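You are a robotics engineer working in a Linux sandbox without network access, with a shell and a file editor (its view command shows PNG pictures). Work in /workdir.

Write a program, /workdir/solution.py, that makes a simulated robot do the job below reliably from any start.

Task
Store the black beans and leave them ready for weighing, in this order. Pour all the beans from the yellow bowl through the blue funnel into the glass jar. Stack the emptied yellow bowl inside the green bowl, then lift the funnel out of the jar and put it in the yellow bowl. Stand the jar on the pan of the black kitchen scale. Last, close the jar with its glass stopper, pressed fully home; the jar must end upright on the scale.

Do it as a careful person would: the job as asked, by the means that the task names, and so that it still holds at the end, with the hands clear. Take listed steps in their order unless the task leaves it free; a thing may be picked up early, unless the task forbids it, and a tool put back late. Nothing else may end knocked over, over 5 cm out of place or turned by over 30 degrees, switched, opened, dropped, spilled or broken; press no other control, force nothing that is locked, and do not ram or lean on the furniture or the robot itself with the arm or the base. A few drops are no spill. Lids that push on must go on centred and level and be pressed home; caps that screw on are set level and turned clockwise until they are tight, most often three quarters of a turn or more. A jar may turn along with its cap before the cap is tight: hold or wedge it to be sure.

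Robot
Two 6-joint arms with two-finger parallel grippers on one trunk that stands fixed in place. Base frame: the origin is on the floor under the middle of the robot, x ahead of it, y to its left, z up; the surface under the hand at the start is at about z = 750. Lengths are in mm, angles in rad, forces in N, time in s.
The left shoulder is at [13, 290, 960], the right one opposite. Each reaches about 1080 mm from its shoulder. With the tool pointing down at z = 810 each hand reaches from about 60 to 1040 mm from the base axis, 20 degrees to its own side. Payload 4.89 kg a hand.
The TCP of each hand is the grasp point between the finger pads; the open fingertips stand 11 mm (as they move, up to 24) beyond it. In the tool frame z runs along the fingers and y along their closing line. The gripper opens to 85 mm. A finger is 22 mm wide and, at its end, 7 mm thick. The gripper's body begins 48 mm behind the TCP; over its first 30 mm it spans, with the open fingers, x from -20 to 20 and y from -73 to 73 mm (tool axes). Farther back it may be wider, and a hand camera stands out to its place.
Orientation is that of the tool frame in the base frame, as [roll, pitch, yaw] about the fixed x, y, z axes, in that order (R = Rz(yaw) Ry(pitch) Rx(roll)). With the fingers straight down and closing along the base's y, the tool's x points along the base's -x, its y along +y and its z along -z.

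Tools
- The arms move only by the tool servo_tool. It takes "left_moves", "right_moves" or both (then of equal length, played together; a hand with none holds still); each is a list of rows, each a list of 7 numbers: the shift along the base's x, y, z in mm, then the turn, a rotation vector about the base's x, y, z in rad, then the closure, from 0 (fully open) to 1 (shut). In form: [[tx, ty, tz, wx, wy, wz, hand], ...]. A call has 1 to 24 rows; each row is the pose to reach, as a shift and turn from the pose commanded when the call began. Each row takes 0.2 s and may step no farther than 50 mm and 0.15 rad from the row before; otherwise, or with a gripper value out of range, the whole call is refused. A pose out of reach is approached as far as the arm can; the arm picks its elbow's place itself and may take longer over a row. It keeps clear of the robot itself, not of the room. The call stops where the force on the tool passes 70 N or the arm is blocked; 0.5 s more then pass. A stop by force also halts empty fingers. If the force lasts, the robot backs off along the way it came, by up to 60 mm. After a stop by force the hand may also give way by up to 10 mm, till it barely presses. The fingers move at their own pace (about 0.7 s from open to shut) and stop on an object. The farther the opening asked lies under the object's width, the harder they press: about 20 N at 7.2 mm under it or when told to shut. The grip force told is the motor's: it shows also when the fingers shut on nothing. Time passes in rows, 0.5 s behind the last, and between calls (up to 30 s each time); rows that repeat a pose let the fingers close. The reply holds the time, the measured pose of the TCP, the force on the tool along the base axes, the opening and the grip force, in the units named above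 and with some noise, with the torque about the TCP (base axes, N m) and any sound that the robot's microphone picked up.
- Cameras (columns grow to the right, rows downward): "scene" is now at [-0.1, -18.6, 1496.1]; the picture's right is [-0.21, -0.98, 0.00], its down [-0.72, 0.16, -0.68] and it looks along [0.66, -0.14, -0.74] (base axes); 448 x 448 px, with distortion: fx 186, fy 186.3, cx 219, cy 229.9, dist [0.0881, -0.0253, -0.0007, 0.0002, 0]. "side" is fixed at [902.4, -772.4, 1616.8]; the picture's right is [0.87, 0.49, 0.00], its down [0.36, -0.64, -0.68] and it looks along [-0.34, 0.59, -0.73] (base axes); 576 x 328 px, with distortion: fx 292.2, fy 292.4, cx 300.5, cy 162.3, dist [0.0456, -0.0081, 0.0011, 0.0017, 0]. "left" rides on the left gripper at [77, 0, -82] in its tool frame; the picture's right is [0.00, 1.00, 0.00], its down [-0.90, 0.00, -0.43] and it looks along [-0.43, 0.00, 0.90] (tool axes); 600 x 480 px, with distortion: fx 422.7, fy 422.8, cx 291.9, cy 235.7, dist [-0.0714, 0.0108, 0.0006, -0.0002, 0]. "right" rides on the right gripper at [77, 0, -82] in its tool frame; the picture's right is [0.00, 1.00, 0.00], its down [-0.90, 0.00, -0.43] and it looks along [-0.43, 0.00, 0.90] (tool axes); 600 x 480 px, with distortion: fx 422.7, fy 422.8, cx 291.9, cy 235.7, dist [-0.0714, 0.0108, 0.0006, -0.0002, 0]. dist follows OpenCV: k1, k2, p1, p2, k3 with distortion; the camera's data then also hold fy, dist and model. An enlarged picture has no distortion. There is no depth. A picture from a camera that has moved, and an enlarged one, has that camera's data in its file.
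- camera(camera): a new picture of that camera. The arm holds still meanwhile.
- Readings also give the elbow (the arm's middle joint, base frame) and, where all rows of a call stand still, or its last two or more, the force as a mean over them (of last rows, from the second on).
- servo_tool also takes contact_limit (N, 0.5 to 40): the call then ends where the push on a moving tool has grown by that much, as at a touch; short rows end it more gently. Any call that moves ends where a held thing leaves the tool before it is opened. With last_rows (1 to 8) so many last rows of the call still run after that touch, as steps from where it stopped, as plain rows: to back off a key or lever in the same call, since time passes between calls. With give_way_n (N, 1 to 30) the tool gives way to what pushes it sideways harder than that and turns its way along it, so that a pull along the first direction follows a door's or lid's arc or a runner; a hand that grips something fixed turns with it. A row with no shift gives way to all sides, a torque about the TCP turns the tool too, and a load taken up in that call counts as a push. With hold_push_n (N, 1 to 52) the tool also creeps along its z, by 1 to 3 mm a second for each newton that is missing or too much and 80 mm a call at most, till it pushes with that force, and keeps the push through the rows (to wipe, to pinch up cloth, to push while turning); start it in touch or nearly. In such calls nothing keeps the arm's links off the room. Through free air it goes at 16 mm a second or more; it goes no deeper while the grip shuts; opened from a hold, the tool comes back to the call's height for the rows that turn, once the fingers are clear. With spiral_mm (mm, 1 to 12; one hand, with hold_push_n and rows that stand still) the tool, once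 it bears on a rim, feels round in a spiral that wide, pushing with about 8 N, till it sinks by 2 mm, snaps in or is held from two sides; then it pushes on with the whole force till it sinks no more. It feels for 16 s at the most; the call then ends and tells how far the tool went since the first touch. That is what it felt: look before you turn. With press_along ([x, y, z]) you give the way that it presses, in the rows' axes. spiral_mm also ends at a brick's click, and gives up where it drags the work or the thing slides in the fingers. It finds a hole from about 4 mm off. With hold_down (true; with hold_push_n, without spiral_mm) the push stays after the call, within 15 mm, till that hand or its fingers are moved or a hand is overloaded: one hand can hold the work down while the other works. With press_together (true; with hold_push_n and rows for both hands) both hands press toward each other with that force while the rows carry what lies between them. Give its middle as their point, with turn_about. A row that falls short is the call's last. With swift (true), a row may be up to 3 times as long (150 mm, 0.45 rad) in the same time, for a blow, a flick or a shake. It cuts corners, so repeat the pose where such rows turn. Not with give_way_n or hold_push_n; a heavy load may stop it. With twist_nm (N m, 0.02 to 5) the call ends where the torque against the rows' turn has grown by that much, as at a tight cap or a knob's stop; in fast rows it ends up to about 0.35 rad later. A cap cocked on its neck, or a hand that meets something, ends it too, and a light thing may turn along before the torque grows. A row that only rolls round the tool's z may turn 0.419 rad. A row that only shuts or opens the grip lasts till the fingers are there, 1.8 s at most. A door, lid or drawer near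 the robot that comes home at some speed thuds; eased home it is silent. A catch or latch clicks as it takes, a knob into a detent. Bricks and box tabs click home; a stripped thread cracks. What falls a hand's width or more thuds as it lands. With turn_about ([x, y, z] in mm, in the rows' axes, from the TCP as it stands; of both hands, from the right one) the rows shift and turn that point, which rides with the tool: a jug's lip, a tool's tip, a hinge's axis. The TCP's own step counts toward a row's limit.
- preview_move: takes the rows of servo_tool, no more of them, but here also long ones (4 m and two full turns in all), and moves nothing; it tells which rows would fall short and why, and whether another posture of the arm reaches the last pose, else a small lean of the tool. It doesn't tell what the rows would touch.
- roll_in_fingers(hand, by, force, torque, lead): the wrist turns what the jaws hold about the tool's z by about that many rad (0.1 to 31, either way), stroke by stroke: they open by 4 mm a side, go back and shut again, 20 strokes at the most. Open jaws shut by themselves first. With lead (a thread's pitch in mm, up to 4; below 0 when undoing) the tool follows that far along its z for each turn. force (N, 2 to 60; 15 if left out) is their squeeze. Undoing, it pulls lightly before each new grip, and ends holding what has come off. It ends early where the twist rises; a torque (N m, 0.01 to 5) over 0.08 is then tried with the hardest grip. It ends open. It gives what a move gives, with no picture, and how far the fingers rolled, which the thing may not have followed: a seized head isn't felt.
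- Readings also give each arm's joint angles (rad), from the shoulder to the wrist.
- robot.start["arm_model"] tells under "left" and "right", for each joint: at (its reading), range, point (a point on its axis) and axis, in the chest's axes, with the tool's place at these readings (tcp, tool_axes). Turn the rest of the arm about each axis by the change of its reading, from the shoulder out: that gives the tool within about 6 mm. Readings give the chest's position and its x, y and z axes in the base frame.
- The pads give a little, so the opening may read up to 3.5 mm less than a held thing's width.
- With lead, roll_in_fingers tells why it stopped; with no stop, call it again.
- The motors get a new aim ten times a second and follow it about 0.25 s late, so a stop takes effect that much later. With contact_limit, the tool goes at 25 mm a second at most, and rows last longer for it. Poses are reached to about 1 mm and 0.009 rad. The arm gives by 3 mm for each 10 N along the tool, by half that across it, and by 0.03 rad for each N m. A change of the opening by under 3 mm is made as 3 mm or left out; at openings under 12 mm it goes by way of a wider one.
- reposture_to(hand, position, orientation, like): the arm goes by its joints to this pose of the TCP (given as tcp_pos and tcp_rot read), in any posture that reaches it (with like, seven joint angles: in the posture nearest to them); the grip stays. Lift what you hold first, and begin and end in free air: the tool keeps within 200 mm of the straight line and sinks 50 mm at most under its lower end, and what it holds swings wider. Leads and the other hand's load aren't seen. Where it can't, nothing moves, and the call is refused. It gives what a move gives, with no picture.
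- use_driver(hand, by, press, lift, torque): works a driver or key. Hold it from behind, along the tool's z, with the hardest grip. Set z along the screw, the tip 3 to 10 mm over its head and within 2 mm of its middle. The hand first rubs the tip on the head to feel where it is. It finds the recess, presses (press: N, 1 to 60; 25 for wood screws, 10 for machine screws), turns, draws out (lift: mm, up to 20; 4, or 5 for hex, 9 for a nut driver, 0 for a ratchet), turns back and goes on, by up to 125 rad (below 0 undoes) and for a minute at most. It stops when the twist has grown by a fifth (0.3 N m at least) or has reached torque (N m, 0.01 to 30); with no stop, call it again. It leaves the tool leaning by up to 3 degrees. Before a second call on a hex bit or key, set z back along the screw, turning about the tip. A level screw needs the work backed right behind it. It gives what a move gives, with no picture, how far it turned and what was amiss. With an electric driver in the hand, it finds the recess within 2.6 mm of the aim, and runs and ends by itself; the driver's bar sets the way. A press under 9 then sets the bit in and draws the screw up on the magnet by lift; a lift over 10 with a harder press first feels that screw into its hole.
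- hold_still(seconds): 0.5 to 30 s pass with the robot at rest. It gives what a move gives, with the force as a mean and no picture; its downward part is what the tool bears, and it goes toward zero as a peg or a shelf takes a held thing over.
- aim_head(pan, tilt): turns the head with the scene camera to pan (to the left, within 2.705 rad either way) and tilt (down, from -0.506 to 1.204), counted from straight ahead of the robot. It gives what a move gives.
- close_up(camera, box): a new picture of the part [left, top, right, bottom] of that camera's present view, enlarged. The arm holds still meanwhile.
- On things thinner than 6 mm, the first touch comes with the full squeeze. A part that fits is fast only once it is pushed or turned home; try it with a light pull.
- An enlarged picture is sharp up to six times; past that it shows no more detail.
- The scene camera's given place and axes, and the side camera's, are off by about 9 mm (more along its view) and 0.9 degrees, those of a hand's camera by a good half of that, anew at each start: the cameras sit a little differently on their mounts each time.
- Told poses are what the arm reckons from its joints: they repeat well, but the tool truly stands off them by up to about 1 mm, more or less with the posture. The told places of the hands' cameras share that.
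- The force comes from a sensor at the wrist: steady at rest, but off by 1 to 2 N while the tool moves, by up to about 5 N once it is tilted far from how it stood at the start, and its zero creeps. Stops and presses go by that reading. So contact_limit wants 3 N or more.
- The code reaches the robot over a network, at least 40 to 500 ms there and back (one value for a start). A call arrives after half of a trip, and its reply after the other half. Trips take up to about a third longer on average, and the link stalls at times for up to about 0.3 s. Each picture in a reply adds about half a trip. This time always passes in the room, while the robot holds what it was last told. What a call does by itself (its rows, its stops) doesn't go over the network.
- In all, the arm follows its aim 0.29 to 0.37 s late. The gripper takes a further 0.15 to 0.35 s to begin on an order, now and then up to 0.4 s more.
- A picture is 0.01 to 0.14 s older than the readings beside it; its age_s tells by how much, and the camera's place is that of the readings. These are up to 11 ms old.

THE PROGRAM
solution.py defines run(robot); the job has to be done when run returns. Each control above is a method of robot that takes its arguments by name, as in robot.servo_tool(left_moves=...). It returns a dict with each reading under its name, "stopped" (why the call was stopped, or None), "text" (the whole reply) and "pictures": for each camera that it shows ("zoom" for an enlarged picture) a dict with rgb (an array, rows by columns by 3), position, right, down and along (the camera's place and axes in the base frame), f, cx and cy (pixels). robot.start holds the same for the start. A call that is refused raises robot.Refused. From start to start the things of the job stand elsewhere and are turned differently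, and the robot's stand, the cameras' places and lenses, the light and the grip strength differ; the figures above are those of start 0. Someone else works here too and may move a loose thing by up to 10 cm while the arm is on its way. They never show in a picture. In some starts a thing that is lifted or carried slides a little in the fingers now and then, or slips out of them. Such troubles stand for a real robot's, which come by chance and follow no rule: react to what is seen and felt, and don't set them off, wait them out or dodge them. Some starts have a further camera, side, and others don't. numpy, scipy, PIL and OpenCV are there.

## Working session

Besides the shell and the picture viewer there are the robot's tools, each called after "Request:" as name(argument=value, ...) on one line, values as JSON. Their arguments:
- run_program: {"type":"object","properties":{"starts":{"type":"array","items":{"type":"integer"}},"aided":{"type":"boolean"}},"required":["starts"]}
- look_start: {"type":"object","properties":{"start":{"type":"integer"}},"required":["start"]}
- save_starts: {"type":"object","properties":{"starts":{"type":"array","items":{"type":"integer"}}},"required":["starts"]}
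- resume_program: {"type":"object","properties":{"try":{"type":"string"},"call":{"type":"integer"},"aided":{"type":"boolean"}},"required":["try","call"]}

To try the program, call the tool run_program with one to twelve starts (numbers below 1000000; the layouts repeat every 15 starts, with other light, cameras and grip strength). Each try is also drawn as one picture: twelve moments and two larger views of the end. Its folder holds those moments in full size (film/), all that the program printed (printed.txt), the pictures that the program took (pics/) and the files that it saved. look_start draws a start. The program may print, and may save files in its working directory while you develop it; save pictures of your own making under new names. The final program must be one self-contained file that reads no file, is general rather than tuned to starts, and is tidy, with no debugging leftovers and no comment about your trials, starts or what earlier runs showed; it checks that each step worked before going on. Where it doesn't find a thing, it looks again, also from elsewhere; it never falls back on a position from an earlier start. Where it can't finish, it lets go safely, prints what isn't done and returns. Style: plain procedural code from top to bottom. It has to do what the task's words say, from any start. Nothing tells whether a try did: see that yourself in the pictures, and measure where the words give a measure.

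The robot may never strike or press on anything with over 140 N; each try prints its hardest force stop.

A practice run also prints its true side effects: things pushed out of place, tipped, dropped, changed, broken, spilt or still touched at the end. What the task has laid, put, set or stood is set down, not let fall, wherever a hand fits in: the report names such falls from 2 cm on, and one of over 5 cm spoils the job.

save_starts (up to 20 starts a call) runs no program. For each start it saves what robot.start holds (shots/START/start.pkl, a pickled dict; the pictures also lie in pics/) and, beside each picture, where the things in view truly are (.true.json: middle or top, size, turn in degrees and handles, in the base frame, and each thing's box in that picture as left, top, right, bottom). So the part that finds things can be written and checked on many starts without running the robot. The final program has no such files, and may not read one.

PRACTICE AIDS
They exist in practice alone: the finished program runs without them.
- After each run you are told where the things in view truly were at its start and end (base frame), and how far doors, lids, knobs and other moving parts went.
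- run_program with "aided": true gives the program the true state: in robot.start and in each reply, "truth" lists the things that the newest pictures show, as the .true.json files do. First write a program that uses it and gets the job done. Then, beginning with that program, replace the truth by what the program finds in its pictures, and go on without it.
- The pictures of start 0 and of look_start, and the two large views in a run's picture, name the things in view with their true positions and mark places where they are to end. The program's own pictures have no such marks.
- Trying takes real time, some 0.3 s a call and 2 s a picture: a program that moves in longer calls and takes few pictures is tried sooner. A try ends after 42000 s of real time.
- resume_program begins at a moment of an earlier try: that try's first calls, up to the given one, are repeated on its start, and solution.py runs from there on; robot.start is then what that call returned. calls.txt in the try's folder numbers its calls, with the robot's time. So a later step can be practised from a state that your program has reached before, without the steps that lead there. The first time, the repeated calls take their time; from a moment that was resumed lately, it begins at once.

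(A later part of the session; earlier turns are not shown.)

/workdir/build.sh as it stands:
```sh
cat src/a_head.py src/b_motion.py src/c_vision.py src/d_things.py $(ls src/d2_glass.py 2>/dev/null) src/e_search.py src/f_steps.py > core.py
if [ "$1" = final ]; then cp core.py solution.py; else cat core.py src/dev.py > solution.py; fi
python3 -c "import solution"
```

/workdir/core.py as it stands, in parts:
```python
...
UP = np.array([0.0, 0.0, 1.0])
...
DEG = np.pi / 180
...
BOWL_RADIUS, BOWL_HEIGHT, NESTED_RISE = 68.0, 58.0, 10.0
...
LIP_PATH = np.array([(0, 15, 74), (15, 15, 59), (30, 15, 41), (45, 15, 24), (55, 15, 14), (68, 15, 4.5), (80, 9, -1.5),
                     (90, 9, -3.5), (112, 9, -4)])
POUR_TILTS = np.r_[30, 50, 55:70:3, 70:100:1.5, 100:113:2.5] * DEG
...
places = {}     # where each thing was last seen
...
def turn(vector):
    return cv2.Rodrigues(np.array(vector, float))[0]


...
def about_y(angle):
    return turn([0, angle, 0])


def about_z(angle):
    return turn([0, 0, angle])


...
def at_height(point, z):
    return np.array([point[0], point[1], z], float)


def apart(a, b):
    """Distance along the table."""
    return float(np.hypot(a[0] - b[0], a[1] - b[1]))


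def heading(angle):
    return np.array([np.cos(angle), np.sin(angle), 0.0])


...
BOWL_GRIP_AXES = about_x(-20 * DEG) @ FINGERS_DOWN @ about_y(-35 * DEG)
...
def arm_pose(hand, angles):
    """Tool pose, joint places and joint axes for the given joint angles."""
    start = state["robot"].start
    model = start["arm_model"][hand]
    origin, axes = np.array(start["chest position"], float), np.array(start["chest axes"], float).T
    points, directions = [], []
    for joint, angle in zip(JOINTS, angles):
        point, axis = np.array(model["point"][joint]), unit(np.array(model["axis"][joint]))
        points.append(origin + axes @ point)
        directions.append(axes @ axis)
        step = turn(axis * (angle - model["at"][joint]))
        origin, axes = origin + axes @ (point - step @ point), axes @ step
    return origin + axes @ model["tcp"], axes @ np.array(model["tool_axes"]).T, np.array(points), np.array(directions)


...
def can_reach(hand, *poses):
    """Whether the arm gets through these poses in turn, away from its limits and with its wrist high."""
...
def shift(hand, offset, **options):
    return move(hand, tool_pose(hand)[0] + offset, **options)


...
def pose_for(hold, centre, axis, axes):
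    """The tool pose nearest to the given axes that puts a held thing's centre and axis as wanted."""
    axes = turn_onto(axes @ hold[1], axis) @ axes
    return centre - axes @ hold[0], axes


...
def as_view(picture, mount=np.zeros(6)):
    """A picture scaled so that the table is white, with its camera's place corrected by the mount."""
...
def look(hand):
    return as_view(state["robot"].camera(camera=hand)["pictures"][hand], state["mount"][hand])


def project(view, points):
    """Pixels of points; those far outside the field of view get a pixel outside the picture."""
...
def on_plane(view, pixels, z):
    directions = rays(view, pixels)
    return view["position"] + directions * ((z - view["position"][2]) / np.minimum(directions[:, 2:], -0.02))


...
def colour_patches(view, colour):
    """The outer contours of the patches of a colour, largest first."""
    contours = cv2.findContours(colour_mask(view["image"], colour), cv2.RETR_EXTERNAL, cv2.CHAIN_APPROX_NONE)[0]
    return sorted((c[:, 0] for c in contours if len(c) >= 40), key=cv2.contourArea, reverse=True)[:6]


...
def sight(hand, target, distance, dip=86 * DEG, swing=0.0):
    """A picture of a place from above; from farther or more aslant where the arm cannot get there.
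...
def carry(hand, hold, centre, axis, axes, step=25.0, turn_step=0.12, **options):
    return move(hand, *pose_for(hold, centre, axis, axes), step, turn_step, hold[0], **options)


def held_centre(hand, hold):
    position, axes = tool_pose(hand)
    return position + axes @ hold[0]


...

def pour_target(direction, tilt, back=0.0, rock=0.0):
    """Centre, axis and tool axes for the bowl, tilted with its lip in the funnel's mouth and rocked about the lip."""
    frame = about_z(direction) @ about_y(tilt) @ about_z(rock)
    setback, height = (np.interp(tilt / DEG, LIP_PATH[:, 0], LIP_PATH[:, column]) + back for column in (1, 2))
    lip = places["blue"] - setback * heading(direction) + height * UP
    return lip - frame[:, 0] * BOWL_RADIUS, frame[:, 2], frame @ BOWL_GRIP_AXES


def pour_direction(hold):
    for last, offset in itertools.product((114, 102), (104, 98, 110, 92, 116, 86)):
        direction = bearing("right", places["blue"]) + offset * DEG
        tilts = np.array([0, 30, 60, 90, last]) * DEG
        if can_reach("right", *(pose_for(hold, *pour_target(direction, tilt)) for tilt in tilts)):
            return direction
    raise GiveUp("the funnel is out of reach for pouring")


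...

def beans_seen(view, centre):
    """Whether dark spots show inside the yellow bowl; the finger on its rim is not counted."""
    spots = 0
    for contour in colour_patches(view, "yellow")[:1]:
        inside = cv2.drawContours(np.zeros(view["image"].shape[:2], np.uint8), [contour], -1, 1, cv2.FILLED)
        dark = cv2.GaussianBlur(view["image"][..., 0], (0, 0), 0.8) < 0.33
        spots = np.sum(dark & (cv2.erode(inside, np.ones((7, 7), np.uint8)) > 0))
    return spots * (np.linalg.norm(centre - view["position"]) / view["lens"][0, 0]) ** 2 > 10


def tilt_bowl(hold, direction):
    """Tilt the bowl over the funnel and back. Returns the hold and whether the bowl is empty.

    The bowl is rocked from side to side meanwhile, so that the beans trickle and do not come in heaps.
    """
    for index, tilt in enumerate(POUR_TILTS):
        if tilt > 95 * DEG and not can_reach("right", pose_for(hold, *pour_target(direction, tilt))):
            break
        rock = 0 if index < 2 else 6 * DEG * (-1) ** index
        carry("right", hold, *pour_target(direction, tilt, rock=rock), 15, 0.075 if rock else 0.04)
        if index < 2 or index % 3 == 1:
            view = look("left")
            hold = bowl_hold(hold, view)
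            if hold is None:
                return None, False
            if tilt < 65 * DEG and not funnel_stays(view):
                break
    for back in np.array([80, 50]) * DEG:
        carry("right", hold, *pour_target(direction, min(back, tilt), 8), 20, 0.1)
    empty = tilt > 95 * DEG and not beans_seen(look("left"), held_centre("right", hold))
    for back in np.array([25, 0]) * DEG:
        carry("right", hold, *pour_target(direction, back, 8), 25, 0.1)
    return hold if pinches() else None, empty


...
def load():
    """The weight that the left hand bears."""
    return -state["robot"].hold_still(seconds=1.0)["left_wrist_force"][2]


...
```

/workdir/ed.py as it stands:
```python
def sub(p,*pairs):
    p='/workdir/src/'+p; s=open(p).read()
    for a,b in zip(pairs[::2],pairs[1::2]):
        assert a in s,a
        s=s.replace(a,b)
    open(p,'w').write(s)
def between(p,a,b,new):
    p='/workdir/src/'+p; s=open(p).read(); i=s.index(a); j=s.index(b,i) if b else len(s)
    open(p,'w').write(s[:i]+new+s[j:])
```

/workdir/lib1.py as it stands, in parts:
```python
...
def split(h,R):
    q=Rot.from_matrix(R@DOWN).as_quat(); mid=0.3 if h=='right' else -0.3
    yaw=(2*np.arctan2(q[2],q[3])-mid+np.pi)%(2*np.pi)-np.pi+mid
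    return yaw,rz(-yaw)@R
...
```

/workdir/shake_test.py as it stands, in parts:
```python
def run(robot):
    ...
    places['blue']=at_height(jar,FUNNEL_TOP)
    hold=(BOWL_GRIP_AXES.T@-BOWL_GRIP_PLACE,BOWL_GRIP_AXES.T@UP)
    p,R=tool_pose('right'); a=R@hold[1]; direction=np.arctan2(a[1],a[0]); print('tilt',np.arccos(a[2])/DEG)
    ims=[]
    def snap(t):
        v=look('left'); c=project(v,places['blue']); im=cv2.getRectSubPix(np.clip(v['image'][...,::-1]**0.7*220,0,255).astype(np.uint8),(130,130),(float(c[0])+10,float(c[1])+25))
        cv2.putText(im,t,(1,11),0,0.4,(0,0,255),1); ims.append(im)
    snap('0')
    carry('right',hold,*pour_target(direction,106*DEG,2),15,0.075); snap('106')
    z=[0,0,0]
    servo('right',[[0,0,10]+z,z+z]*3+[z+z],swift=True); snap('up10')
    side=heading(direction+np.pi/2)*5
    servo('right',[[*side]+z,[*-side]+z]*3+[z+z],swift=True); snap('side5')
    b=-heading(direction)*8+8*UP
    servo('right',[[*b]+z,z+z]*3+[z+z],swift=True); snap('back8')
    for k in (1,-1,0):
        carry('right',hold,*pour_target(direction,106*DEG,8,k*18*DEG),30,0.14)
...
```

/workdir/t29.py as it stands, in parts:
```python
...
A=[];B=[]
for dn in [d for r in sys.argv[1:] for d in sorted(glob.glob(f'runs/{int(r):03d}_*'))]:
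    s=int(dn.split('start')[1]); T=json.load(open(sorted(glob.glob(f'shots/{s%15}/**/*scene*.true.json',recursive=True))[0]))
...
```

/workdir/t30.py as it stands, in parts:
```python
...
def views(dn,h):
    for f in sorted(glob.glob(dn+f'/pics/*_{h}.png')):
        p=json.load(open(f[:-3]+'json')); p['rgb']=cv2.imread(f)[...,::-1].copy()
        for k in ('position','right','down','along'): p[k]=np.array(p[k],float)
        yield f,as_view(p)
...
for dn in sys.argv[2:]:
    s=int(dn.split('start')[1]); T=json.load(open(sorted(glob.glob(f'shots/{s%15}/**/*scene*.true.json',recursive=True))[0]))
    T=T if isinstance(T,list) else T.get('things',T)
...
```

Request:
resume_program(try="036_start120", call=103, aided=true)

```text
start 120: the program ran to its end; ended at 197 s after 28 calls; force stops 0; side effects: yellow bowl tipped; yellow bowl is still touched; picture: runs/040_start120/film.png
truly, at the start (base frame, mm): bowl middle [671.0, -11.0, 779.0], turned 91.0 degrees; glass jar middle [723.0, -169.0, 806.0], turned 85.0 degrees; green bowl top [787.0, -492.0, 755.0], turned 124.0 degrees; funnel middle [723.0, -173.0, 856.0], turned 90.0 degrees; yellow bowl top [671.0, -11.0, 755.0], turned 91.0 degrees; kitchen scale pan top [420.0, -191.0, 768.0], turned 180.0 degrees; bowl middle [787.0, -492.0, 779.0], turned 124.0 degrees; kitchen scale tare button middle [365.0, -87.0, 769.0], slid to -0.0 (shut 0.0, open 2.0)
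truly, at the end (base frame, mm): bowl middle [736.0, -188.0, 958.0], turned -90.0 degrees; glass jar middle [723.0, -169.0, 806.0], turned 85.0 degrees; green bowl top [787.0, -492.0, 755.0], turned 124.0 degrees; funnel middle [723.0, -173.0, 855.0], turned 88.0 degrees; yellow bowl top [750.0, -207.0, 964.0], turned -90.0 degrees; kitchen scale pan top [420.0, -191.0, 768.0], turned 180.0 degrees; kitchen scale middle [420.0, -173.0, 759.0], turned 180.0 degrees; bowl middle [787.0, -492.0, 779.0], turned 124.0 degrees; glass stopper middle [698.0, 263.0, 772.0], turned 90.0 degrees
truly, parts that move: kitchen scale tare button slides from 0 (shut) to 2 (open) mm: -0 at the start, -0 to -0 on the way, -0 at the end
tilt 94.02810606894586
```

Request:
resume_program(try="036_start118", call=100, aided=true)

```text
start 118: the program ran to its end; ended at 190 s after 28 calls; force stops 0; side effects: yellow bowl tipped; yellow bowl is still touched; picture: runs/041_start118/film.png
truly, at the start (base frame, mm): bowl middle [670.0, 70.0, 779.0], turned 92.0 degrees; glass jar middle [773.0, -183.0, 806.0], turned 85.0 degrees; green bowl top [600.0, -452.0, 755.0], turned -87.0 degrees; funnel middle [773.0, -187.0, 856.0], turned 90.0 degrees; yellow bowl top [670.0, 70.0, 755.0], turned 92.0 degrees; kitchen scale pan top [470.0, -205.0, 768.0], turned -180.0 degrees; bowl middle [600.0, -452.0, 779.0], turned -87.0 degrees
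truly, at the end (base frame, mm): bowl middle [786.0, -203.0, 958.0], turned -33.0 degrees; glass jar middle [773.0, -183.0, 806.0], turned 85.0 degrees; green bowl top [600.0, -452.0, 755.0], turned -87.0 degrees; funnel middle [772.0, -185.0, 855.0], turned 87.0 degrees; yellow bowl top [799.0, -223.0, 965.0], turned -33.0 degrees; kitchen scale pan top [470.0, -205.0, 768.0], turned -180.0 degrees; kitchen scale middle [470.0, -187.0, 759.0], turned -180.0 degrees; bowl middle [600.0, -452.0, 779.0], turned -87.0 degrees; kitchen scale tare button middle [415.0, -101.0, 769.0], slid to -0.0 (shut 0.0, open 2.0); glass stopper middle [748.0, 263.0, 772.0], turned 90.0 degrees
truly, parts that move: kitchen scale tare button slides from 0 (shut) to 2 (open) mm: -0 at the start, -0 to -0 on the way, -0 at the end
tilt 96.7867084044157
```

Request:
resume_program(try="036_start115", call=115, aided=true)

```text
start 115: the program ran to its end; ended at 225 s after 28 calls; force stops 0; side effects: yellow bowl tipped; yellow bowl is still touched; picture: runs/042_start115/film.png
truly, at the start (base frame, mm): bowl middle [598.0, -38.0, 779.0], turned 90.0 degrees; glass jar middle [723.0, -49.0, 806.0], turned 85.0 degrees; green bowl top [705.0, -395.0, 755.0], turned 87.0 degrees; funnel middle [723.0, -53.0, 856.0], turned 90.0 degrees; yellow bowl top [598.0, -38.0, 755.0], turned 90.0 degrees; kitchen scale pan top [420.0, -71.0, 768.0], turned -180.0 degrees
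truly, at the end (base frame, mm): bowl middle [741.0, -68.0, 961.0], turned 31.0 degrees; glass jar middle [723.0, -49.0, 806.0], turned 85.0 degrees; green bowl top [705.0, -395.0, 755.0], turned 87.0 degrees; funnel middle [722.0, -52.0, 855.0], turned 84.0 degrees; yellow bowl top [757.0, -85.0, 968.0], turned 31.0 degrees; kitchen scale pan top [420.0, -71.0, 768.0], turned -180.0 degrees; kitchen scale middle [420.0, -53.0, 759.0], turned -180.0 degrees; bowl middle [705.0, -395.0, 779.0], turned 87.0 degrees; kitchen scale tare button middle [365.0, 33.0, 769.0], slid to -0.0 (shut 0.0, open 2.0); glass stopper middle [698.0, 313.0, 772.0], turned 90.0 degrees
truly, parts that move: kitchen scale tare button slides from 0 (shut) to 2 (open) mm: -0 at the start, -0 to -0 on the way, -0 at the end
tilt 97.14335008407109
```

```bash
cd /workdir; python3 -c "
import cv2,numpy as np
cv2.imwrite('v/a.png',np.vstack([cv2.imread(f'runs/{r}/strip.png') for r in ('040_start120','041_start118','042_start115')]))"
```

```text
(no output)
```

View /workdir/v/a.png

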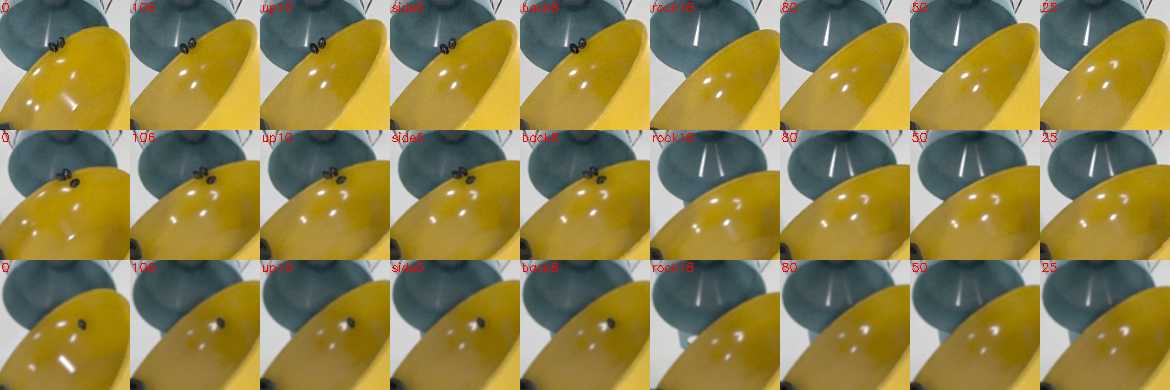

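```bash
cd /workdir; python3 - <<'E'
s=open('shake_test.py').read()
i=s.index("    carry('right',hold,*pour_target(direction,106*DEG,2)"); j=s.index("    cv2.imwrite")
s=s[:i]+'''    for i,tilt in enumerate(POUR_TILTS):
        if i>25: carry('right',hold,*pour_target(direction,tilt,rock=6*DEG*(-1)**i),15,0.075)
    snap('112')
    centre,axis,axes=pour_target(direction,102*DEG)
    for k in (18,-18,0):
        print(can_reach('right',pose_for(hold,centre,axis,turn(axis*k*DEG)@axes)),end=' ')
        carry('right',hold,centre,axis,turn(axis*k*DEG)@axes,30,0.14); snap(str(k))
    for t in (80,50,25,0):
        carry('right',hold,*pour_target(direction,t*DEG,8),30,0.14)
    shift('right',[-100,-200,50])
    v=sight('left',jar,480,80*DEG); ims.append(cv2.resize(np.clip(v['image'][...,::-1]**0.7*220,0,255).astype(np.uint8),(400,320),interpolation=cv2.INTER_AREA))
    ims=[np.pad(im,((0,320-len(im)),(0,0),(0,0))) for im in ims]
'''+s[j:]
open('shake_test.py','w').write(s)
E
cat core.py R.py shake_test.py > solution.py
```

```text
(no output)
```

Request:
resume_program(try="036_start120", call=103, aided=true)

```text
start 120: the program ran to its end; ended at 193 s after 23 calls; force stops 0; side effects: yellow bowl is still touched; picture: runs/043_start120/film.png
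truly, at the start (base frame, mm): bowl middle [671.0, -11.0, 779.0], turned 91.0 degrees; glass jar middle [723.0, -169.0, 806.0], turned 85.0 degrees; green bowl top [787.0, -492.0, 755.0], turned 124.0 degrees; funnel middle [723.0, -173.0, 856.0], turned 90.0 degrees; yellow bowl top [671.0, -11.0, 755.0], turned 91.0 degrees; kitchen scale pan top [420.0, -191.0, 768.0], turned 180.0 degrees; bowl middle [787.0, -492.0, 779.0], turned 124.0 degrees; kitchen scale tare button middle [365.0, -87.0, 769.0], slid to -0.0 (shut 0.0, open 2.0)
truly, at the end (base frame, mm): bowl middle [671.0, -439.0, 997.0], turned 130.0 degrees; glass jar middle [723.0, -169.0, 806.0], turned 85.0 degrees; green bowl top [787.0, -492.0, 755.0], turned 124.0 degrees; funnel middle [722.0, -174.0, 856.0], turned 88.0 degrees; yellow bowl top [672.0, -439.0, 973.0], turned 130.0 degrees; kitchen scale pan top [420.0, -191.0, 768.0], turned 180.0 degrees; bowl middle [787.0, -492.0, 779.0], turned 124.0 degrees; sponge middle [885.0, -716.0, 766.0]
truly, parts that move: kitchen scale tare button slides from 0 (shut) to 2 (open) mm: -0 at the start, -0 to -0 on the way, -0 at the end
tilt 94.02810606894586
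True True True
```

Request:
resume_program(try="036_start118", call=100, aided=true)

```text
start 118: the program ran to its end; ended at 185 s after 23 calls; force stops 0; side effects: yellow bowl is still touched; picture: runs/044_start118/film.png
truly, at the start (base frame, mm): bowl middle [670.0, 70.0, 779.0], turned 92.0 degrees; glass jar middle [773.0, -183.0, 806.0], turned 85.0 degrees; green bowl top [600.0, -452.0, 755.0], turned -87.0 degrees; funnel middle [773.0, -187.0, 856.0], turned 90.0 degrees; yellow bowl top [670.0, 70.0, 755.0], turned 92.0 degrees; kitchen scale pan top [470.0, -205.0, 768.0], turned -180.0 degrees; bowl middle [600.0, -452.0, 779.0], turned -87.0 degrees
truly, at the end (base frame, mm): bowl middle [716.0, -454.0, 995.0], turned 114.0 degrees; glass jar middle [773.0, -183.0, 806.0], turned 85.0 degrees; green bowl top [600.0, -452.0, 755.0], turned -87.0 degrees; funnel middle [772.0, -187.0, 855.0], turned 86.0 degrees; yellow bowl top [717.0, -454.0, 971.0], turned 114.0 degrees; kitchen scale pan top [470.0, -205.0, 768.0], turned -180.0 degrees; bowl middle [600.0, -452.0, 779.0], turned -87.0 degrees; sponge middle [935.0, -716.0, 766.0]
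truly, parts that move: kitchen scale tare button slides from 0 (shut) to 2 (open) mm: -0 at the start, -0 to -0 on the way, -0 at the end
tilt 96.7867084044157
True True True
```

Request:
resume_program(try="036_start115", call=115, aided=true)

```text
start 115: the program ran to its end; ended at 222 s after 23 calls; force stops 0; side effects: yellow bowl is still touched; picture: runs/045_start115/film.png
truly, at the start (base frame, mm): bowl middle [598.0, -38.0, 779.0], turned 90.0 degrees; glass jar middle [723.0, -49.0, 806.0], turned 85.0 degrees; green bowl top [705.0, -395.0, 755.0], turned 87.0 degrees; funnel middle [723.0, -53.0, 856.0], turned 90.0 degrees; yellow bowl top [598.0, -38.0, 755.0], turned 90.0 degrees; kitchen scale pan top [420.0, -71.0, 768.0], turned -180.0 degrees
truly, at the end (base frame, mm): bowl middle [680.0, -311.0, 994.0], turned 75.0 degrees; glass jar middle [723.0, -49.0, 806.0], turned 85.0 degrees; green bowl top [705.0, -395.0, 755.0], turned 87.0 degrees; funnel middle [720.0, -54.0, 856.0], turned 87.0 degrees; yellow bowl top [680.0, -311.0, 970.0], turned 75.0 degrees; kitchen scale pan top [420.0, -71.0, 768.0], turned -180.0 degrees; bowl middle [705.0, -395.0, 779.0], turned 87.0 degrees
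truly, parts that move: kitchen scale tare button slides from 0 (shut) to 2 (open) mm: -0 at the start, -0 to -0 on the way, -0 at the end
tilt 97.14335008407109
True True True
```

```bash
cd /workdir; python3 -c "
import cv2,numpy as np
ims=[cv2.imread(f'runs/{r}/strip.png') for r in ('043_start120','044_start118','045_start115')]
a=np.vstack([i[:130,:650] for i in ims]); b=np.hstack([i[:,650:] for i in ims])
cv2.imwrite('v/a.png',np.vstack([np.pad(a,((0,0),(0,550),(0,0))),b]))"
```

```text
(no output)
```

View /workdir/v/a.png

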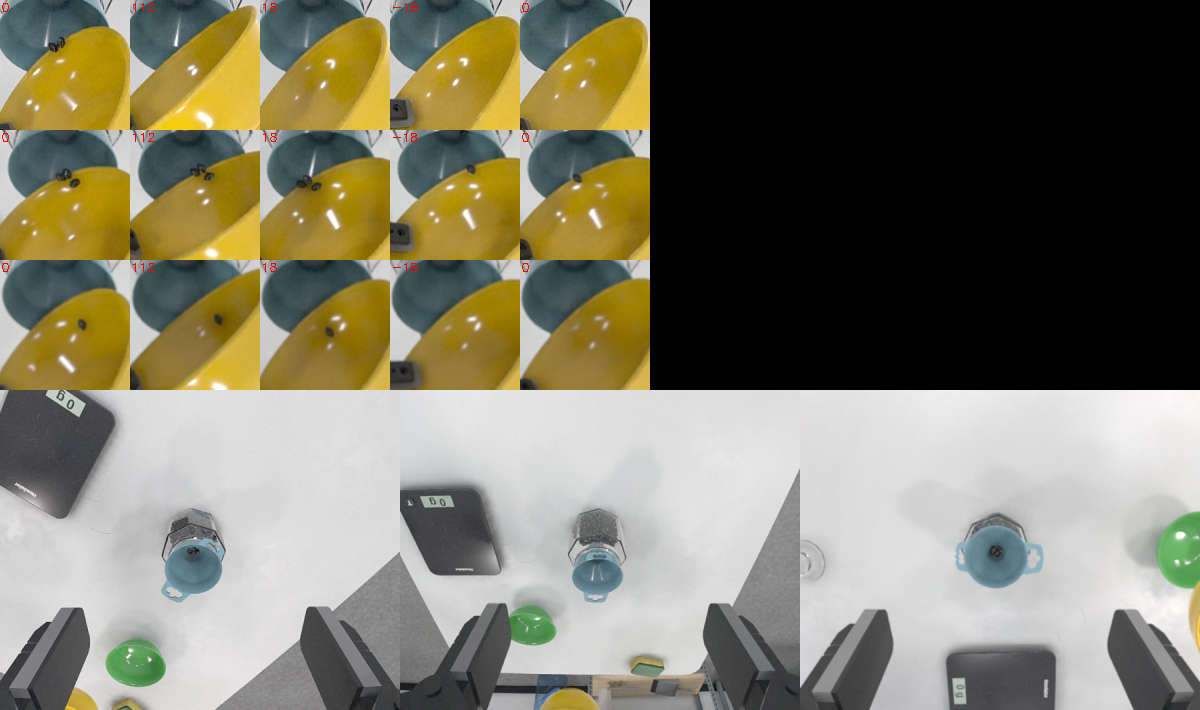

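```bash
cd /workdir; python3 - <<'E'
from ed import *
between('f_steps.py','def beans_seen','def tilt_bowl','''def beans_seen(view, lip):
    """Whether dark spots show inside the yellow bowl or on its lip; the finger on its rim is not counted."""
    pixel = np.linalg.norm(lip - view["position"]) / view["lens"][0, 0]
    inside, hull, near_lip = np.zeros((3, *view["image"].shape[:2]), np.uint8)
    for contour in colour_patches(view, "yellow")[:1]:
        cv2.drawContours(inside, [contour], -1, 1, cv2.FILLED)
        cv2.fillConvexPoly(hull, cv2.convexHull(contour), 1)
    cv2.circle(near_lip, [int(value) for value in project(view, lip)], int(45 / pixel), 1, cv2.FILLED)
    region = cv2.erode(inside, np.ones((7, 7), np.uint8)) | cv2.erode(hull, np.ones((3, 3), np.uint8)) & near_lip
    dark = cv2.GaussianBlur(view["image"][..., 0], (0, 0), 0.8) < 0.33
    return np.sum(dark & (region > 0)) * pixel ** 2 > 8


def shake_out(hold, direction):
    """Swing the steeply tilted bowl widely about its axis, which loosens beans that cling to its wall."""
    centre, axis, axes = pour_target(direction, 102 * DEG)
    for swing in np.array([20, -20, 20, -20, 0]) * DEG:
        if can_reach("right", pose_for(hold, centre, axis, turn(axis * swing) @ axes)):
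            carry("right", hold, centre, axis, turn(axis * swing) @ axes, 30, 0.14)


''')
sub('f_steps.py','''    for back in np.array([80, 50]) * DEG:
''','''    if tilt > 95 * DEG:
        shake_out(hold, direction)
    for back in np.array([80, 50]) * DEG:
''','''beans_seen(look("left"), held_centre("right", hold))''','''beans_seen(look("left"), places["blue"] + 27 * UP - 23 * heading(direction))''')
E
python3 - <<'E'
from ed import *
# name the lip's place once
between('f_steps.py','def pour_target','def pour_direction','''def lip_place(direction, tilt, back):
    """Where the pouring lip belongs at a tilt, or so much farther back and higher."""
    setback, height = (np.interp(tilt / DEG, LIP_PATH[:, 0], LIP_PATH[:, column]) + back for column in (1, 2))
    return places["blue"] - setback * heading(direction) + height * UP


def pour_target(direction, tilt, back=0.0, rock=0.0):
    """Centre, axis and tool axes for the bowl, tilted with its lip in the funnel's mouth and rocked about the lip."""
    frame = about_z(direction) @ about_y(tilt) @ about_z(rock)
    return lip_place(direction, tilt, back) - frame[:, 0] * BOWL_RADIUS, frame[:, 2], frame @ BOWL_GRIP_AXES


''')
sub('f_steps.py','places["blue"] + 27 * UP - 23 * heading(direction)','lip_place(direction, 50 * DEG, 8)')
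E
sh build.sh final
cat > t31.py <<'E'
import core,inspect,glob,json,sys
from core import *
exec(inspect.getsource(beans_seen).replace('> 8','').replace('beans_seen','amount'))
def views(dn,h):
    for f in sorted(glob.glob(dn+f'/pics/*_{h}.png')):
        p=json.load(open(f[:-3]+'json')); p['rgb']=cv2.imread(f)[...,::-1].copy()
        for k in ('position','right','down','along'): p[k]=np.array(p[k],float)
        yield f,as_view(p)
for dn in [d for r in sys.argv[1:] for d in sorted(glob.glob(f'runs/{int(r):03d}_*'))]:
    s=int(dn.split('start')[1]); T=json.load(open(sorted(glob.glob(f'shots/{s%15}/**/*scene*.true.json',recursive=True))[0]))
    T=T if isinstance(T,list) else T.get('things',T)
    jar=np.array([t for t in T if t['name']=='glass jar'][0]['centre'],float); places['blue']=at_height(jar,892)
    V=[(f,v) for f,v in views(dn,'left') if apart(on_plane(v,[[300,240]],892)[0],jar)<25 and abs(v['axes'][2,2]+0.743)<0.06]
    out=[]
    for f,v in V:
        n=int(f.split('/')[-1][:3])
        if not glob.glob(dn+f'/pics/{n+1:03d}_right.png') and f!=V[0][0]:
            d=np.arctan2(v['axes'][1,2],v['axes'][0,2])-140*DEG
            out.append((n,round(float(amount(v,lip_place(d,50*DEG,8))),1)))
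    print(s,out,end=' | ')
E
python3 t31.py 29 36
```

```text
100 [(134, 0.0)] | 101 [(137, 0.0)] | 102 [(146, 0.0)] | 103 [(136, 0.0)] | 104 [(149, 0.0)] | 105 [(135, 0.0), (141, 0.0)] | 106 [(141, 0.0)] | 107 [(139, 0.0)] | 108 [(154, 0.0)] | 109 [(140, 0.0)] | 110 [(150, 0.0)] | 111 [(90, 3276.7), (137, 0.0)] | 112 [(134, 0.0), (145, 0.0)] | 113 [(139, 0.0)] | 114 [(141, 0.0)] | 115 [(127, 3488.7), (156, 18.1), (228, 0.0)] | 116 [(142, 0.0)] | 117 [(143, 0.0)] | 118 [(137, 82.9), (210, 0.0)] | 119 [(145, 0.0)] | 120 [(140, 52.8)] | 121 [(140, 0.0)] | 122 [(94, 3784.8), (140, 0.0)] | 123 [(154, 37.1), (226, 0.0)] | 
```

```bash
cd /workdir; awk 'length>120' solution.py; cmp core.py solution.py; cp solution.py final_v3.py
```

```text
(no output)
```

Request:
run_program(starts=[124,125,126,127,128,129,130,131,132,133,134,135])

```text
start 124: the program ran to its end; ended at 353 s after 228 calls; force stops 0; side effects: none; picture: runs/046_start124/film.png
truly, at the start (base frame, mm): bowl middle [608.0, -15.0, 779.0], turned 90.0 degrees; glass jar middle [733.0, -26.0, 806.0], turned 85.0 degrees; green bowl top [760.0, -188.0, 755.0], turned 2.0 degrees; funnel middle [733.0, -30.0, 856.0], turned 90.0 degrees; yellow bowl top [608.0, -15.0, 755.0], turned 90.0 degrees; kitchen scale pan top [430.0, -48.0, 768.0], turned -180.0 degrees; bowl middle [760.0, -188.0, 779.0], turned 2.0 degrees
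truly, at the end (base frame, mm): bowl middle [760.0, -187.0, 791.0], turned 86.0 degrees; glass jar middle [430.0, -48.0, 824.0], turned 82.0 degrees; green bowl top [760.0, -188.0, 755.0], turned 2.0 degrees; funnel middle [758.0, -192.0, 803.0], turned 87.0 degrees; yellow bowl top [759.0, -187.0, 767.0], turned 86.0 degrees; kitchen scale pan top [430.0, -48.0, 768.0], turned -180.0 degrees
truly, parts that move: kitchen scale tare button slides from 0 (shut) to 2 (open) mm: -0 at the start, -0 to -0 on the way, -0 at the end

start 125: the program ran to its end; ended at 501 s after 271 calls; force stops 0; side effects: none; picture: runs/046_start125/film.png
truly, at the start (base frame, mm): bowl middle [648.0, -153.0, 779.0], turned 90.0 degrees; glass jar middle [773.0, -164.0, 806.0], turned 85.0 degrees; green bowl top [609.0, -497.0, 755.0], turned -103.0 degrees; funnel middle [773.0, -168.0, 856.0], turned 90.0 degrees; yellow bowl top [648.0, -153.0, 755.0], turned 90.0 degrees; kitchen scale pan top [470.0, -186.0, 768.0], turned -180.0 degrees; kitchen scale middle [470.0, -168.0, 759.0], turned -180.0 degrees
truly, at the end (base frame, mm): bowl middle [607.0, -495.0, 793.0], turned 21.0 degrees; glass jar middle [468.0, -186.0, 824.0], turned 85.0 degrees; green bowl top [609.0, -497.0, 755.0], turned -103.0 degrees; funnel middle [607.0, -503.0, 804.0], turned 87.0 degrees; yellow bowl top [606.0, -494.0, 769.0], turned 21.0 degrees; kitchen scale pan top [470.0, -186.0, 768.0], turned -180.0 degrees; glass stopper middle [468.0, -186.0, 888.0], turned 90.0 degrees; bowl middle [609.0, -497.0, 779.0], turned -103.0 degrees
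truly, parts that move: kitchen scale tare button slides from 0 (shut) to 2 (open) mm: -0 at the start, -0 to -0 on the way, -0 at the end

start 126: the program ran to its end; ended at 417 s after 220 calls; force stops 0; side effects: none; picture: runs/046_start126/film.png
truly, at the start (base frame, mm): bowl middle [695.0, 0.0, 779.0], turned 2.0 degrees; glass jar middle [723.0, -207.0, 806.0], turned 85.0 degrees; green bowl top [897.0, -431.0, 755.0], turned 31.0 degrees; funnel middle [723.0, -211.0, 856.0], turned 90.0 degrees; yellow bowl top [695.0, 0.0, 755.0], turned 2.0 degrees; kitchen scale pan top [420.0, -229.0, 768.0], turned -180.0 degrees; glass stopper middle [698.0, 213.0, 772.0], turned 90.0 degrees
truly, at the end (base frame, mm): bowl middle [894.0, -431.0, 792.0], turned -8.0 degrees; glass jar middle [420.0, -229.0, 824.0], turned 86.0 degrees; green bowl top [897.0, -432.0, 755.0], turned 33.0 degrees; funnel middle [895.0, -437.0, 804.0], turned 94.0 degrees; yellow bowl top [892.0, -431.0, 768.0], turned -8.0 degrees; kitchen scale pan top [420.0, -229.0, 768.0], turned -180.0 degrees; glass stopper middle [420.0, -229.0, 888.0], turned 90.0 degrees; kitchen scale middle [420.0, -211.0, 759.0], turned -180.0 degrees
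truly, parts that move: kitchen scale tare button slides from 0 (shut) to 2 (open) mm: -0 at the start, -0 to -0 on the way, -0 at the end

start 127: the program ran to its end; ended at 382 s after 248 calls; force stops 0; side effects: none; picture: runs/046_start127/film.png
truly, at the start (base frame, mm): bowl middle [715.0, 49.0, 779.0], turned 115.0 degrees; glass jar middle [723.0, -163.0, 806.0], turned 85.0 degrees; green bowl top [663.0, -446.0, 755.0], turned -14.0 degrees; funnel middle [723.0, -167.0, 856.0], turned 90.0 degrees; yellow bowl top [715.0, 49.0, 755.0], turned 115.0 degrees; kitchen scale pan top [420.0, -185.0, 768.0], turned -180.0 degrees; glass stopper middle [698.0, 263.0, 772.0], turned 90.0 degrees
truly, at the end (base frame, mm): bowl middle [666.0, -445.0, 789.0], turned 98.0 degrees; glass jar middle [420.0, -186.0, 824.0], turned 86.0 degrees; green bowl top [664.0, -446.0, 755.0], turned -14.0 degrees; funnel middle [659.0, -452.0, 801.0], turned 87.0 degrees; yellow bowl top [667.0, -445.0, 765.0], turned 98.0 degrees; kitchen scale pan top [420.0, -185.0, 768.0], turned -180.0 degrees; glass stopper middle [420.0, -186.0, 888.0], turned 90.0 degrees
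truly, parts that move: kitchen scale tare button slides from 0 (shut) to 2 (open) mm: -0 at the start, -0 to -0 on the way, -0 at the end

start 128: the program ran to its end; ended at 414 s after 264 calls; force stops 0; side effects: none; picture: runs/046_start128/film.png
truly, at the start (base frame, mm): bowl middle [784.0, 45.0, 779.0], turned 24.0 degrees; glass jar middle [773.0, -125.0, 806.0], turned 85.0 degrees; green bowl top [834.0, -301.0, 755.0], turned 95.0 degrees; funnel middle [773.0, -129.0, 856.0], turned 90.0 degrees; yellow bowl top [784.0, 45.0, 755.0], turned 24.0 degrees; kitchen scale pan top [470.0, -147.0, 768.0], turned -180.0 degrees; glass stopper middle [748.0, 213.0, 772.0], turned 90.0 degrees; kitchen scale tare button middle [415.0, -43.0, 769.0], slid to -0.0 (shut 0.0, open 2.0)
truly, at the end (base frame, mm): bowl middle [834.0, -301.0, 788.0], turned 29.0 degrees; glass jar middle [470.0, -146.0, 824.0], turned 86.0 degrees; green bowl top [834.0, -301.0, 755.0], turned 96.0 degrees; funnel middle [831.0, -305.0, 800.0], turned 87.0 degrees; yellow bowl top [834.0, -301.0, 764.0], turned 29.0 degrees; kitchen scale pan top [470.0, -147.0, 768.0], turned -180.0 degrees; glass stopper middle [470.0, -146.0, 888.0], turned 90.0 degrees
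truly, parts that move: kitchen scale tare button slides from 0 (shut) to 2 (open) mm: -0 at the start, -0 to -0 on the way, -0 at the end

start 129: the program ran to its end; ended at 377 s after 220 calls; force stops 0; side effects: none; picture: runs/046_start129/film.png
truly, at the start (base frame, mm): bowl middle [548.0, -17.0, 779.0], turned 90.0 degrees; glass jar middle [673.0, -28.0, 806.0], turned 85.0 degrees; green bowl top [846.0, -194.0, 755.0], turned -156.0 degrees; funnel middle [673.0, -32.0, 856.0], turned 90.0 degrees; yellow bowl top [548.0, -17.0, 755.0], turned 90.0 degrees; kitchen scale pan top [370.0, -50.0, 768.0], turned -180.0 degrees; glass stopper middle [648.0, 313.0, 772.0], turned 90.0 degrees; kitchen scale middle [370.0, -32.0, 759.0], turned -180.0 degrees
truly, at the end (base frame, mm): bowl middle [844.0, -193.0, 792.0], turned 80.0 degrees; glass jar middle [372.0, -50.0, 824.0], turned 85.0 degrees; green bowl top [846.0, -194.0, 755.0], turned -156.0 degrees; funnel middle [846.0, -200.0, 804.0], turned 88.0 degrees; yellow bowl top [843.0, -192.0, 769.0], turned 80.0 degrees; kitchen scale pan top [370.0, -50.0, 768.0], turned -180.0 degrees
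truly, parts that move: kitchen scale tare button slides from 0 (shut) to 2 (open) mm: -0 at the start, -0 to -0 on the way, -0 at the end

start 130: the program ran to its end; ended at 425 s after 236 calls; force stops 0; side effects: none; picture: runs/046_start130/film.png
truly, at the start (base frame, mm): bowl middle [598.0, -38.0, 779.0], turned 90.0 degrees; glass jar middle [723.0, -49.0, 806.0], turned 85.0 degrees; green bowl top [705.0, -395.0, 755.0], turned 87.0 degrees; funnel middle [723.0, -53.0, 856.0], turned 90.0 degrees; yellow bowl top [598.0, -38.0, 755.0], turned 90.0 degrees; kitchen scale pan top [420.0, -71.0, 768.0], turned -180.0 degrees; glass stopper middle [698.0, 313.0, 772.0], turned 90.0 degrees
truly, at the end (base frame, mm): bowl middle [703.0, -394.0, 790.0], turned 65.0 degrees; glass jar middle [420.0, -70.0, 824.0], turned 86.0 degrees; green bowl top [705.0, -395.0, 755.0], turned 87.0 degrees; funnel middle [704.0, -398.0, 802.0], turned 91.0 degrees; yellow bowl top [701.0, -393.0, 766.0], turned 65.0 degrees; kitchen scale pan top [420.0, -71.0, 768.0], turned -180.0 degrees; glass stopper middle [420.0, -70.0, 888.0], turned 90.0 degrees
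truly, parts that move: kitchen scale tare button slides from 0 (shut) to 2 (open) mm: -0 at the start, -0 to -0 on the way, -0 at the end

start 131: the program ran to its end; ended at 379 s after 225 calls; force stops 0; side effects: none; picture: runs/046_start131/film.png
truly, at the start (base frame, mm): bowl middle [648.0, 22.0, 779.0], turned 90.0 degrees; glass jar middle [773.0, 11.0, 806.0], turned 85.0 degrees; green bowl top [555.0, -298.0, 755.0], turned 24.0 degrees; funnel middle [773.0, 7.0, 856.0], turned 90.0 degrees; yellow bowl top [648.0, 22.0, 755.0], turned 90.0 degrees; kitchen scale pan top [470.0, -11.0, 768.0], turned -180.0 degrees; bowl middle [555.0, -298.0, 779.0], turned 24.0 degrees
truly, at the end (base frame, mm): bowl middle [555.0, -298.0, 788.0], turned 90.0 degrees; glass jar middle [470.0, -10.0, 824.0], turned 81.0 degrees; green bowl top [555.0, -298.0, 755.0], turned 23.0 degrees; funnel middle [553.0, -302.0, 800.0], turned 82.0 degrees; yellow bowl top [555.0, -298.0, 764.0], turned 90.0 degrees; kitchen scale pan top [470.0, -11.0, 768.0], turned -180.0 degrees; bowl middle [555.0, -298.0, 779.0], turned 23.0 degrees
truly, parts that move: kitchen scale tare button slides from 0 (shut) to 2 (open) mm: -0 at the start, -0 to -0 on the way, -0 at the end

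start 132: the program ran to its end; ended at 378 s after 245 calls; force stops 0; side effects: none; picture: runs/046_start132/film.png
truly, at the start (base frame, mm): bowl middle [581.0, -169.0, 779.0], turned 90.0 degrees; glass jar middle [691.0, -26.0, 806.0], turned 85.0 degrees; green bowl top [795.0, -314.0, 755.0], turned 109.0 degrees; funnel middle [691.0, -30.0, 856.0], turned 90.0 degrees; yellow bowl top [581.0, -169.0, 755.0], turned 90.0 degrees; kitchen scale pan top [388.0, -48.0, 768.0], turned -180.0 degrees; glass stopper middle [698.0, 263.0, 772.0], turned 90.0 degrees; kitchen scale tare button middle [333.0, 56.0, 769.0], slid to -0.0 (shut 0.0, open 2.0); kitchen scale middle [388.0, -30.0, 759.0], turned -180.0 degrees
truly, at the end (base frame, mm): bowl middle [794.0, -315.0, 789.0], turned 88.0 degrees; glass jar middle [386.0, -48.0, 824.0], turned 86.0 degrees; green bowl top [795.0, -315.0, 755.0], turned 110.0 degrees; funnel middle [793.0, -317.0, 801.0], turned 90.0 degrees; yellow bowl top [793.0, -315.0, 765.0], turned 88.0 degrees; kitchen scale pan top [388.0, -48.0, 768.0], turned -180.0 degrees
truly, parts that move: kitchen scale tare button slides from 0 (shut) to 2 (open) mm: -0 at the start, -0 to -0 on the way, -0 at the end

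start 133: the program ran to its end; ended at 513 s after 278 calls; force stops 0; side effects: none; picture: runs/046_start133/film.png
truly, at the start (base frame, mm): bowl middle [670.0, 70.0, 779.0], turned 92.0 degrees; glass jar middle [773.0, -183.0, 806.0], turned 85.0 degrees; green bowl top [600.0, -452.0, 755.0], turned -87.0 degrees; funnel middle [773.0, -187.0, 856.0], turned 90.0 degrees; yellow bowl top [670.0, 70.0, 755.0], turned 92.0 degrees; kitchen scale pan top [470.0, -205.0, 768.0], turned -180.0 degrees; bowl middle [600.0, -452.0, 779.0], turned -87.0 degrees; kitchen scale middle [470.0, -187.0, 759.0], turned -180.0 degrees
truly, at the end (base frame, mm): bowl middle [599.0, -452.0, 788.0], turned 49.0 degrees; glass jar middle [469.0, -204.0, 824.0], turned 85.0 degrees; green bowl top [600.0, -452.0, 755.0], turned -86.0 degrees; funnel middle [597.0, -456.0, 800.0], turned 90.0 degrees; yellow bowl top [599.0, -453.0, 764.0], turned 49.0 degrees; kitchen scale pan top [470.0, -205.0, 768.0], turned -180.0 degrees; glass stopper middle [469.0, -204.0, 888.0], turned 67.0 degrees; bowl middle [600.0, -452.0, 779.0], turned -86.0 degrees
truly, parts that move: kitchen scale tare button slides from 0 (shut) to 2 (open) mm: -0 at the start, -0 to -0 on the way, -0 at the end

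start 134: the program ran to its end; ended at 385 s after 222 calls; force stops 0; side effects: none; picture: runs/046_start134/film.png
truly, at the start (base frame, mm): bowl middle [654.0, -188.0, 779.0], turned 6.0 degrees; glass jar middle [673.0, -19.0, 806.0], turned 85.0 degrees; green bowl top [578.0, -450.0, 755.0], turned -152.0 degrees; funnel middle [673.0, -23.0, 856.0], turned 90.0 degrees; yellow bowl top [654.0, -188.0, 755.0], turned 6.0 degrees; kitchen scale pan top [370.0, -41.0, 768.0], turned -180.0 degrees; glass stopper middle [648.0, 313.0, 772.0], turned 90.0 degrees
truly, at the end (base frame, mm): bowl middle [576.0, -449.0, 792.0], turned -4.0 degrees; glass jar middle [368.0, -41.0, 824.0], turned 88.0 degrees; green bowl top [578.0, -450.0, 755.0], turned -152.0 degrees; funnel middle [576.0, -454.0, 805.0], turned 89.0 degrees; yellow bowl top [575.0, -449.0, 768.0], turned -4.0 degrees; kitchen scale pan top [370.0, -41.0, 768.0], turned -180.0 degrees; bowl middle [578.0, -450.0, 779.0], turned -152.0 degrees
truly, parts that move: kitchen scale tare button slides from 0 (shut) to 2 (open) mm: -0 at the start, -0 to -0 on the way, -0 at the end

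start 135: the program ran to its end; ended at 411 s after 242 calls; force stops 0; side effects: none; picture: runs/046_start135/film.png
truly, at the start (base frame, mm): bowl middle [671.0, -11.0, 779.0], turned 91.0 degrees; glass jar middle [723.0, -169.0, 806.0], turned 85.0 degrees; green bowl top [787.0, -492.0, 755.0], turned 124.0 degrees; funnel middle [723.0, -173.0, 856.0], turned 90.0 degrees; yellow bowl top [671.0, -11.0, 755.0], turned 91.0 degrees; kitchen scale pan top [420.0, -191.0, 768.0], turned -180.0 degrees; kitchen scale middle [420.0, -173.0, 759.0], turned -180.0 degrees; kitchen scale tare button middle [365.0, -87.0, 769.0], slid to -0.0 (shut 0.0, open 2.0)
truly, at the end (base frame, mm): bowl middle [785.0, -491.0, 791.0], turned 74.0 degrees; glass jar middle [420.0, -190.0, 824.0], turned 85.0 degrees; green bowl top [787.0, -492.0, 755.0], turned 124.0 degrees; funnel middle [786.0, -499.0, 803.0], turned 89.0 degrees; yellow bowl top [784.0, -490.0, 767.0], turned 74.0 degrees; kitchen scale pan top [420.0, -191.0, 768.0], turned -180.0 degrees; glass stopper middle [420.0, -190.0, 888.0], turned 94.0 degrees
truly, parts that move: kitchen scale tare button slides from 0 (shut) to 2 (open) mm: -0 at the start, -0 to -0 on the way, -0 at the end
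```

```bash
cd /workdir; python3 t28.py 46; cp v/a.png v/b.png; python3 t29.py 46; echo; python3 t31.py 46; cat runs/046*/printed.txt; python3 -c "
import cv2,numpy as np
cv2.imwrite('v/a.png',np.vstack([cv2.imread('v/a.png'),cv2.imread('v/b.png')]))"
```

```text
124 pour views 14 pics (40, 29) | 125 pour views 14 pics (44, 34) | 126 pour views 14 pics (39, 27) | 127 pour views 14 pics (42, 32) | 128 pour views 14 pics (41, 37) | 129 pour views 14 pics (38, 28) | 130 pour views 14 pics (42, 30) | 131 pour views 13 pics (38, 30) | 132 pour views 14 pics (41, 32) | 133 pour views 14 pics (43, 37) | 134 pour views 14 pics (38, 29) | 135 pour views 14 pics (38, 34) | 
124 [(149, 0.0)] | 125 [(100, 4185.4), (141, 0.0)] | 126 [(95, 3059.6), (148, 0.0)] | 127 [(146, 0.0)] | 128 [(142, 0.0)] | 129 [(146, 0.0)] | 130 [(130, 2186.6), (159, 0.0)] | 131 [(141, 0.0)] | 132 [(148, 0.0)] | 133 [(151, 0.0)] | 134 [(149, 0.0)] | 135 [(84, 5876.3), (148, 0.0)] | 
```

View /workdir/v/a.png

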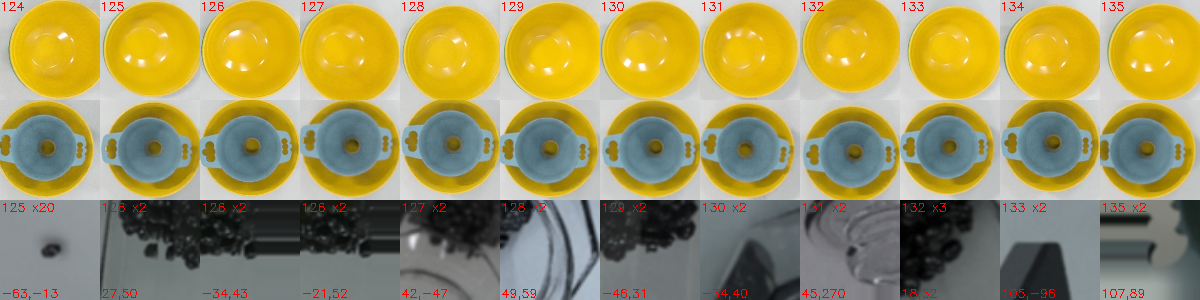

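```bash
cd /workdir; for s in 124 129 131 132 134; do tail -1 runs/046_start$s/calls.txt; done; cat core.py inspect_end.py > solution.py
```

```text
228 353.1 s servo_tool
220 377.2 s servo_tool
225 378.5 s servo_tool
245 378.0 s servo_tool
222 385.3 s servo_tool
```

Request:
resume_program(try="046_start124", call=228, aided=true)

```text
start 124: the program ran to its end; ended at 362 s after 7 calls; force stops 0; side effects: none; picture: runs/047_start124/film.png
truly, at the start (base frame, mm): bowl middle [608.0, -15.0, 779.0], turned 90.0 degrees; glass jar middle [733.0, -26.0, 806.0], turned 85.0 degrees; green bowl top [760.0, -188.0, 755.0], turned 2.0 degrees; funnel middle [733.0, -30.0, 856.0], turned 90.0 degrees; yellow bowl top [608.0, -15.0, 755.0], turned 90.0 degrees; kitchen scale pan top [430.0, -48.0, 768.0], turned -180.0 degrees; bowl middle [760.0, -188.0, 779.0], turned 2.0 degrees
truly, at the end (base frame, mm): bowl middle [760.0, -187.0, 791.0], turned 86.0 degrees; glass jar middle [430.0, -48.0, 824.0], turned 82.0 degrees; green bowl top [760.0, -188.0, 755.0], turned 2.0 degrees; funnel middle [758.0, -192.0, 803.0], turned 87.0 degrees; yellow bowl top [759.0, -187.0, 767.0], turned 86.0 degrees; kitchen scale pan top [430.0, -48.0, 768.0], turned -180.0 degrees; glass stopper middle [430.0, -48.0, 888.0], turned 90.0 degrees; bowl middle [760.0, -188.0, 779.0], turned 2.0 degrees; kitchen scale middle [430.0, -30.0, 759.0], turned -180.0 degrees
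truly, parts that move: kitchen scale tare button slides from 0 (shut) to 2 (open) mm: -0 at the start, -0 to -0 on the way, -0 at the end
[('glass stopper', [430.0, -48.0, 888.0], 0)]
[('glass stopper', [430.0, -48.0, 888.0], 0)]
```

Request:
resume_program(try="046_start129", call=220, aided=true)

```text
start 129: the program ran to its end; ended at 386 s after 7 calls; force stops 0; side effects: none; picture: runs/048_start129/film.png
truly, at the start (base frame, mm): bowl middle [548.0, -17.0, 779.0], turned 90.0 degrees; glass jar middle [673.0, -28.0, 806.0], turned 85.0 degrees; green bowl top [846.0, -194.0, 755.0], turned -156.0 degrees; funnel middle [673.0, -32.0, 856.0], turned 90.0 degrees; yellow bowl top [548.0, -17.0, 755.0], turned 90.0 degrees; kitchen scale pan top [370.0, -50.0, 768.0], turned -180.0 degrees; glass stopper middle [648.0, 313.0, 772.0], turned 90.0 degrees; kitchen scale middle [370.0, -32.0, 759.0], turned -180.0 degrees
truly, at the end (base frame, mm): bowl middle [844.0, -193.0, 792.0], turned 80.0 degrees; glass jar middle [372.0, -50.0, 824.0], turned 85.0 degrees; green bowl top [846.0, -194.0, 755.0], turned -156.0 degrees; funnel middle [846.0, -200.0, 804.0], turned 88.0 degrees; yellow bowl top [843.0, -192.0, 769.0], turned 80.0 degrees; kitchen scale pan top [370.0, -50.0, 768.0], turned -180.0 degrees; glass stopper middle [372.0, -50.0, 888.0], turned 90.0 degrees; bowl middle [846.0, -194.0, 779.0], turned -156.0 degrees
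truly, parts that move: kitchen scale tare button slides from 0 (shut) to 2 (open) mm: -0 at the start, -0 to -0 on the way, -0 at the end
[('glass stopper', [372.0, -50.0, 888.0], 0)]
[('glass stopper', [372.0, -50.0, 888.0], 0)]
```

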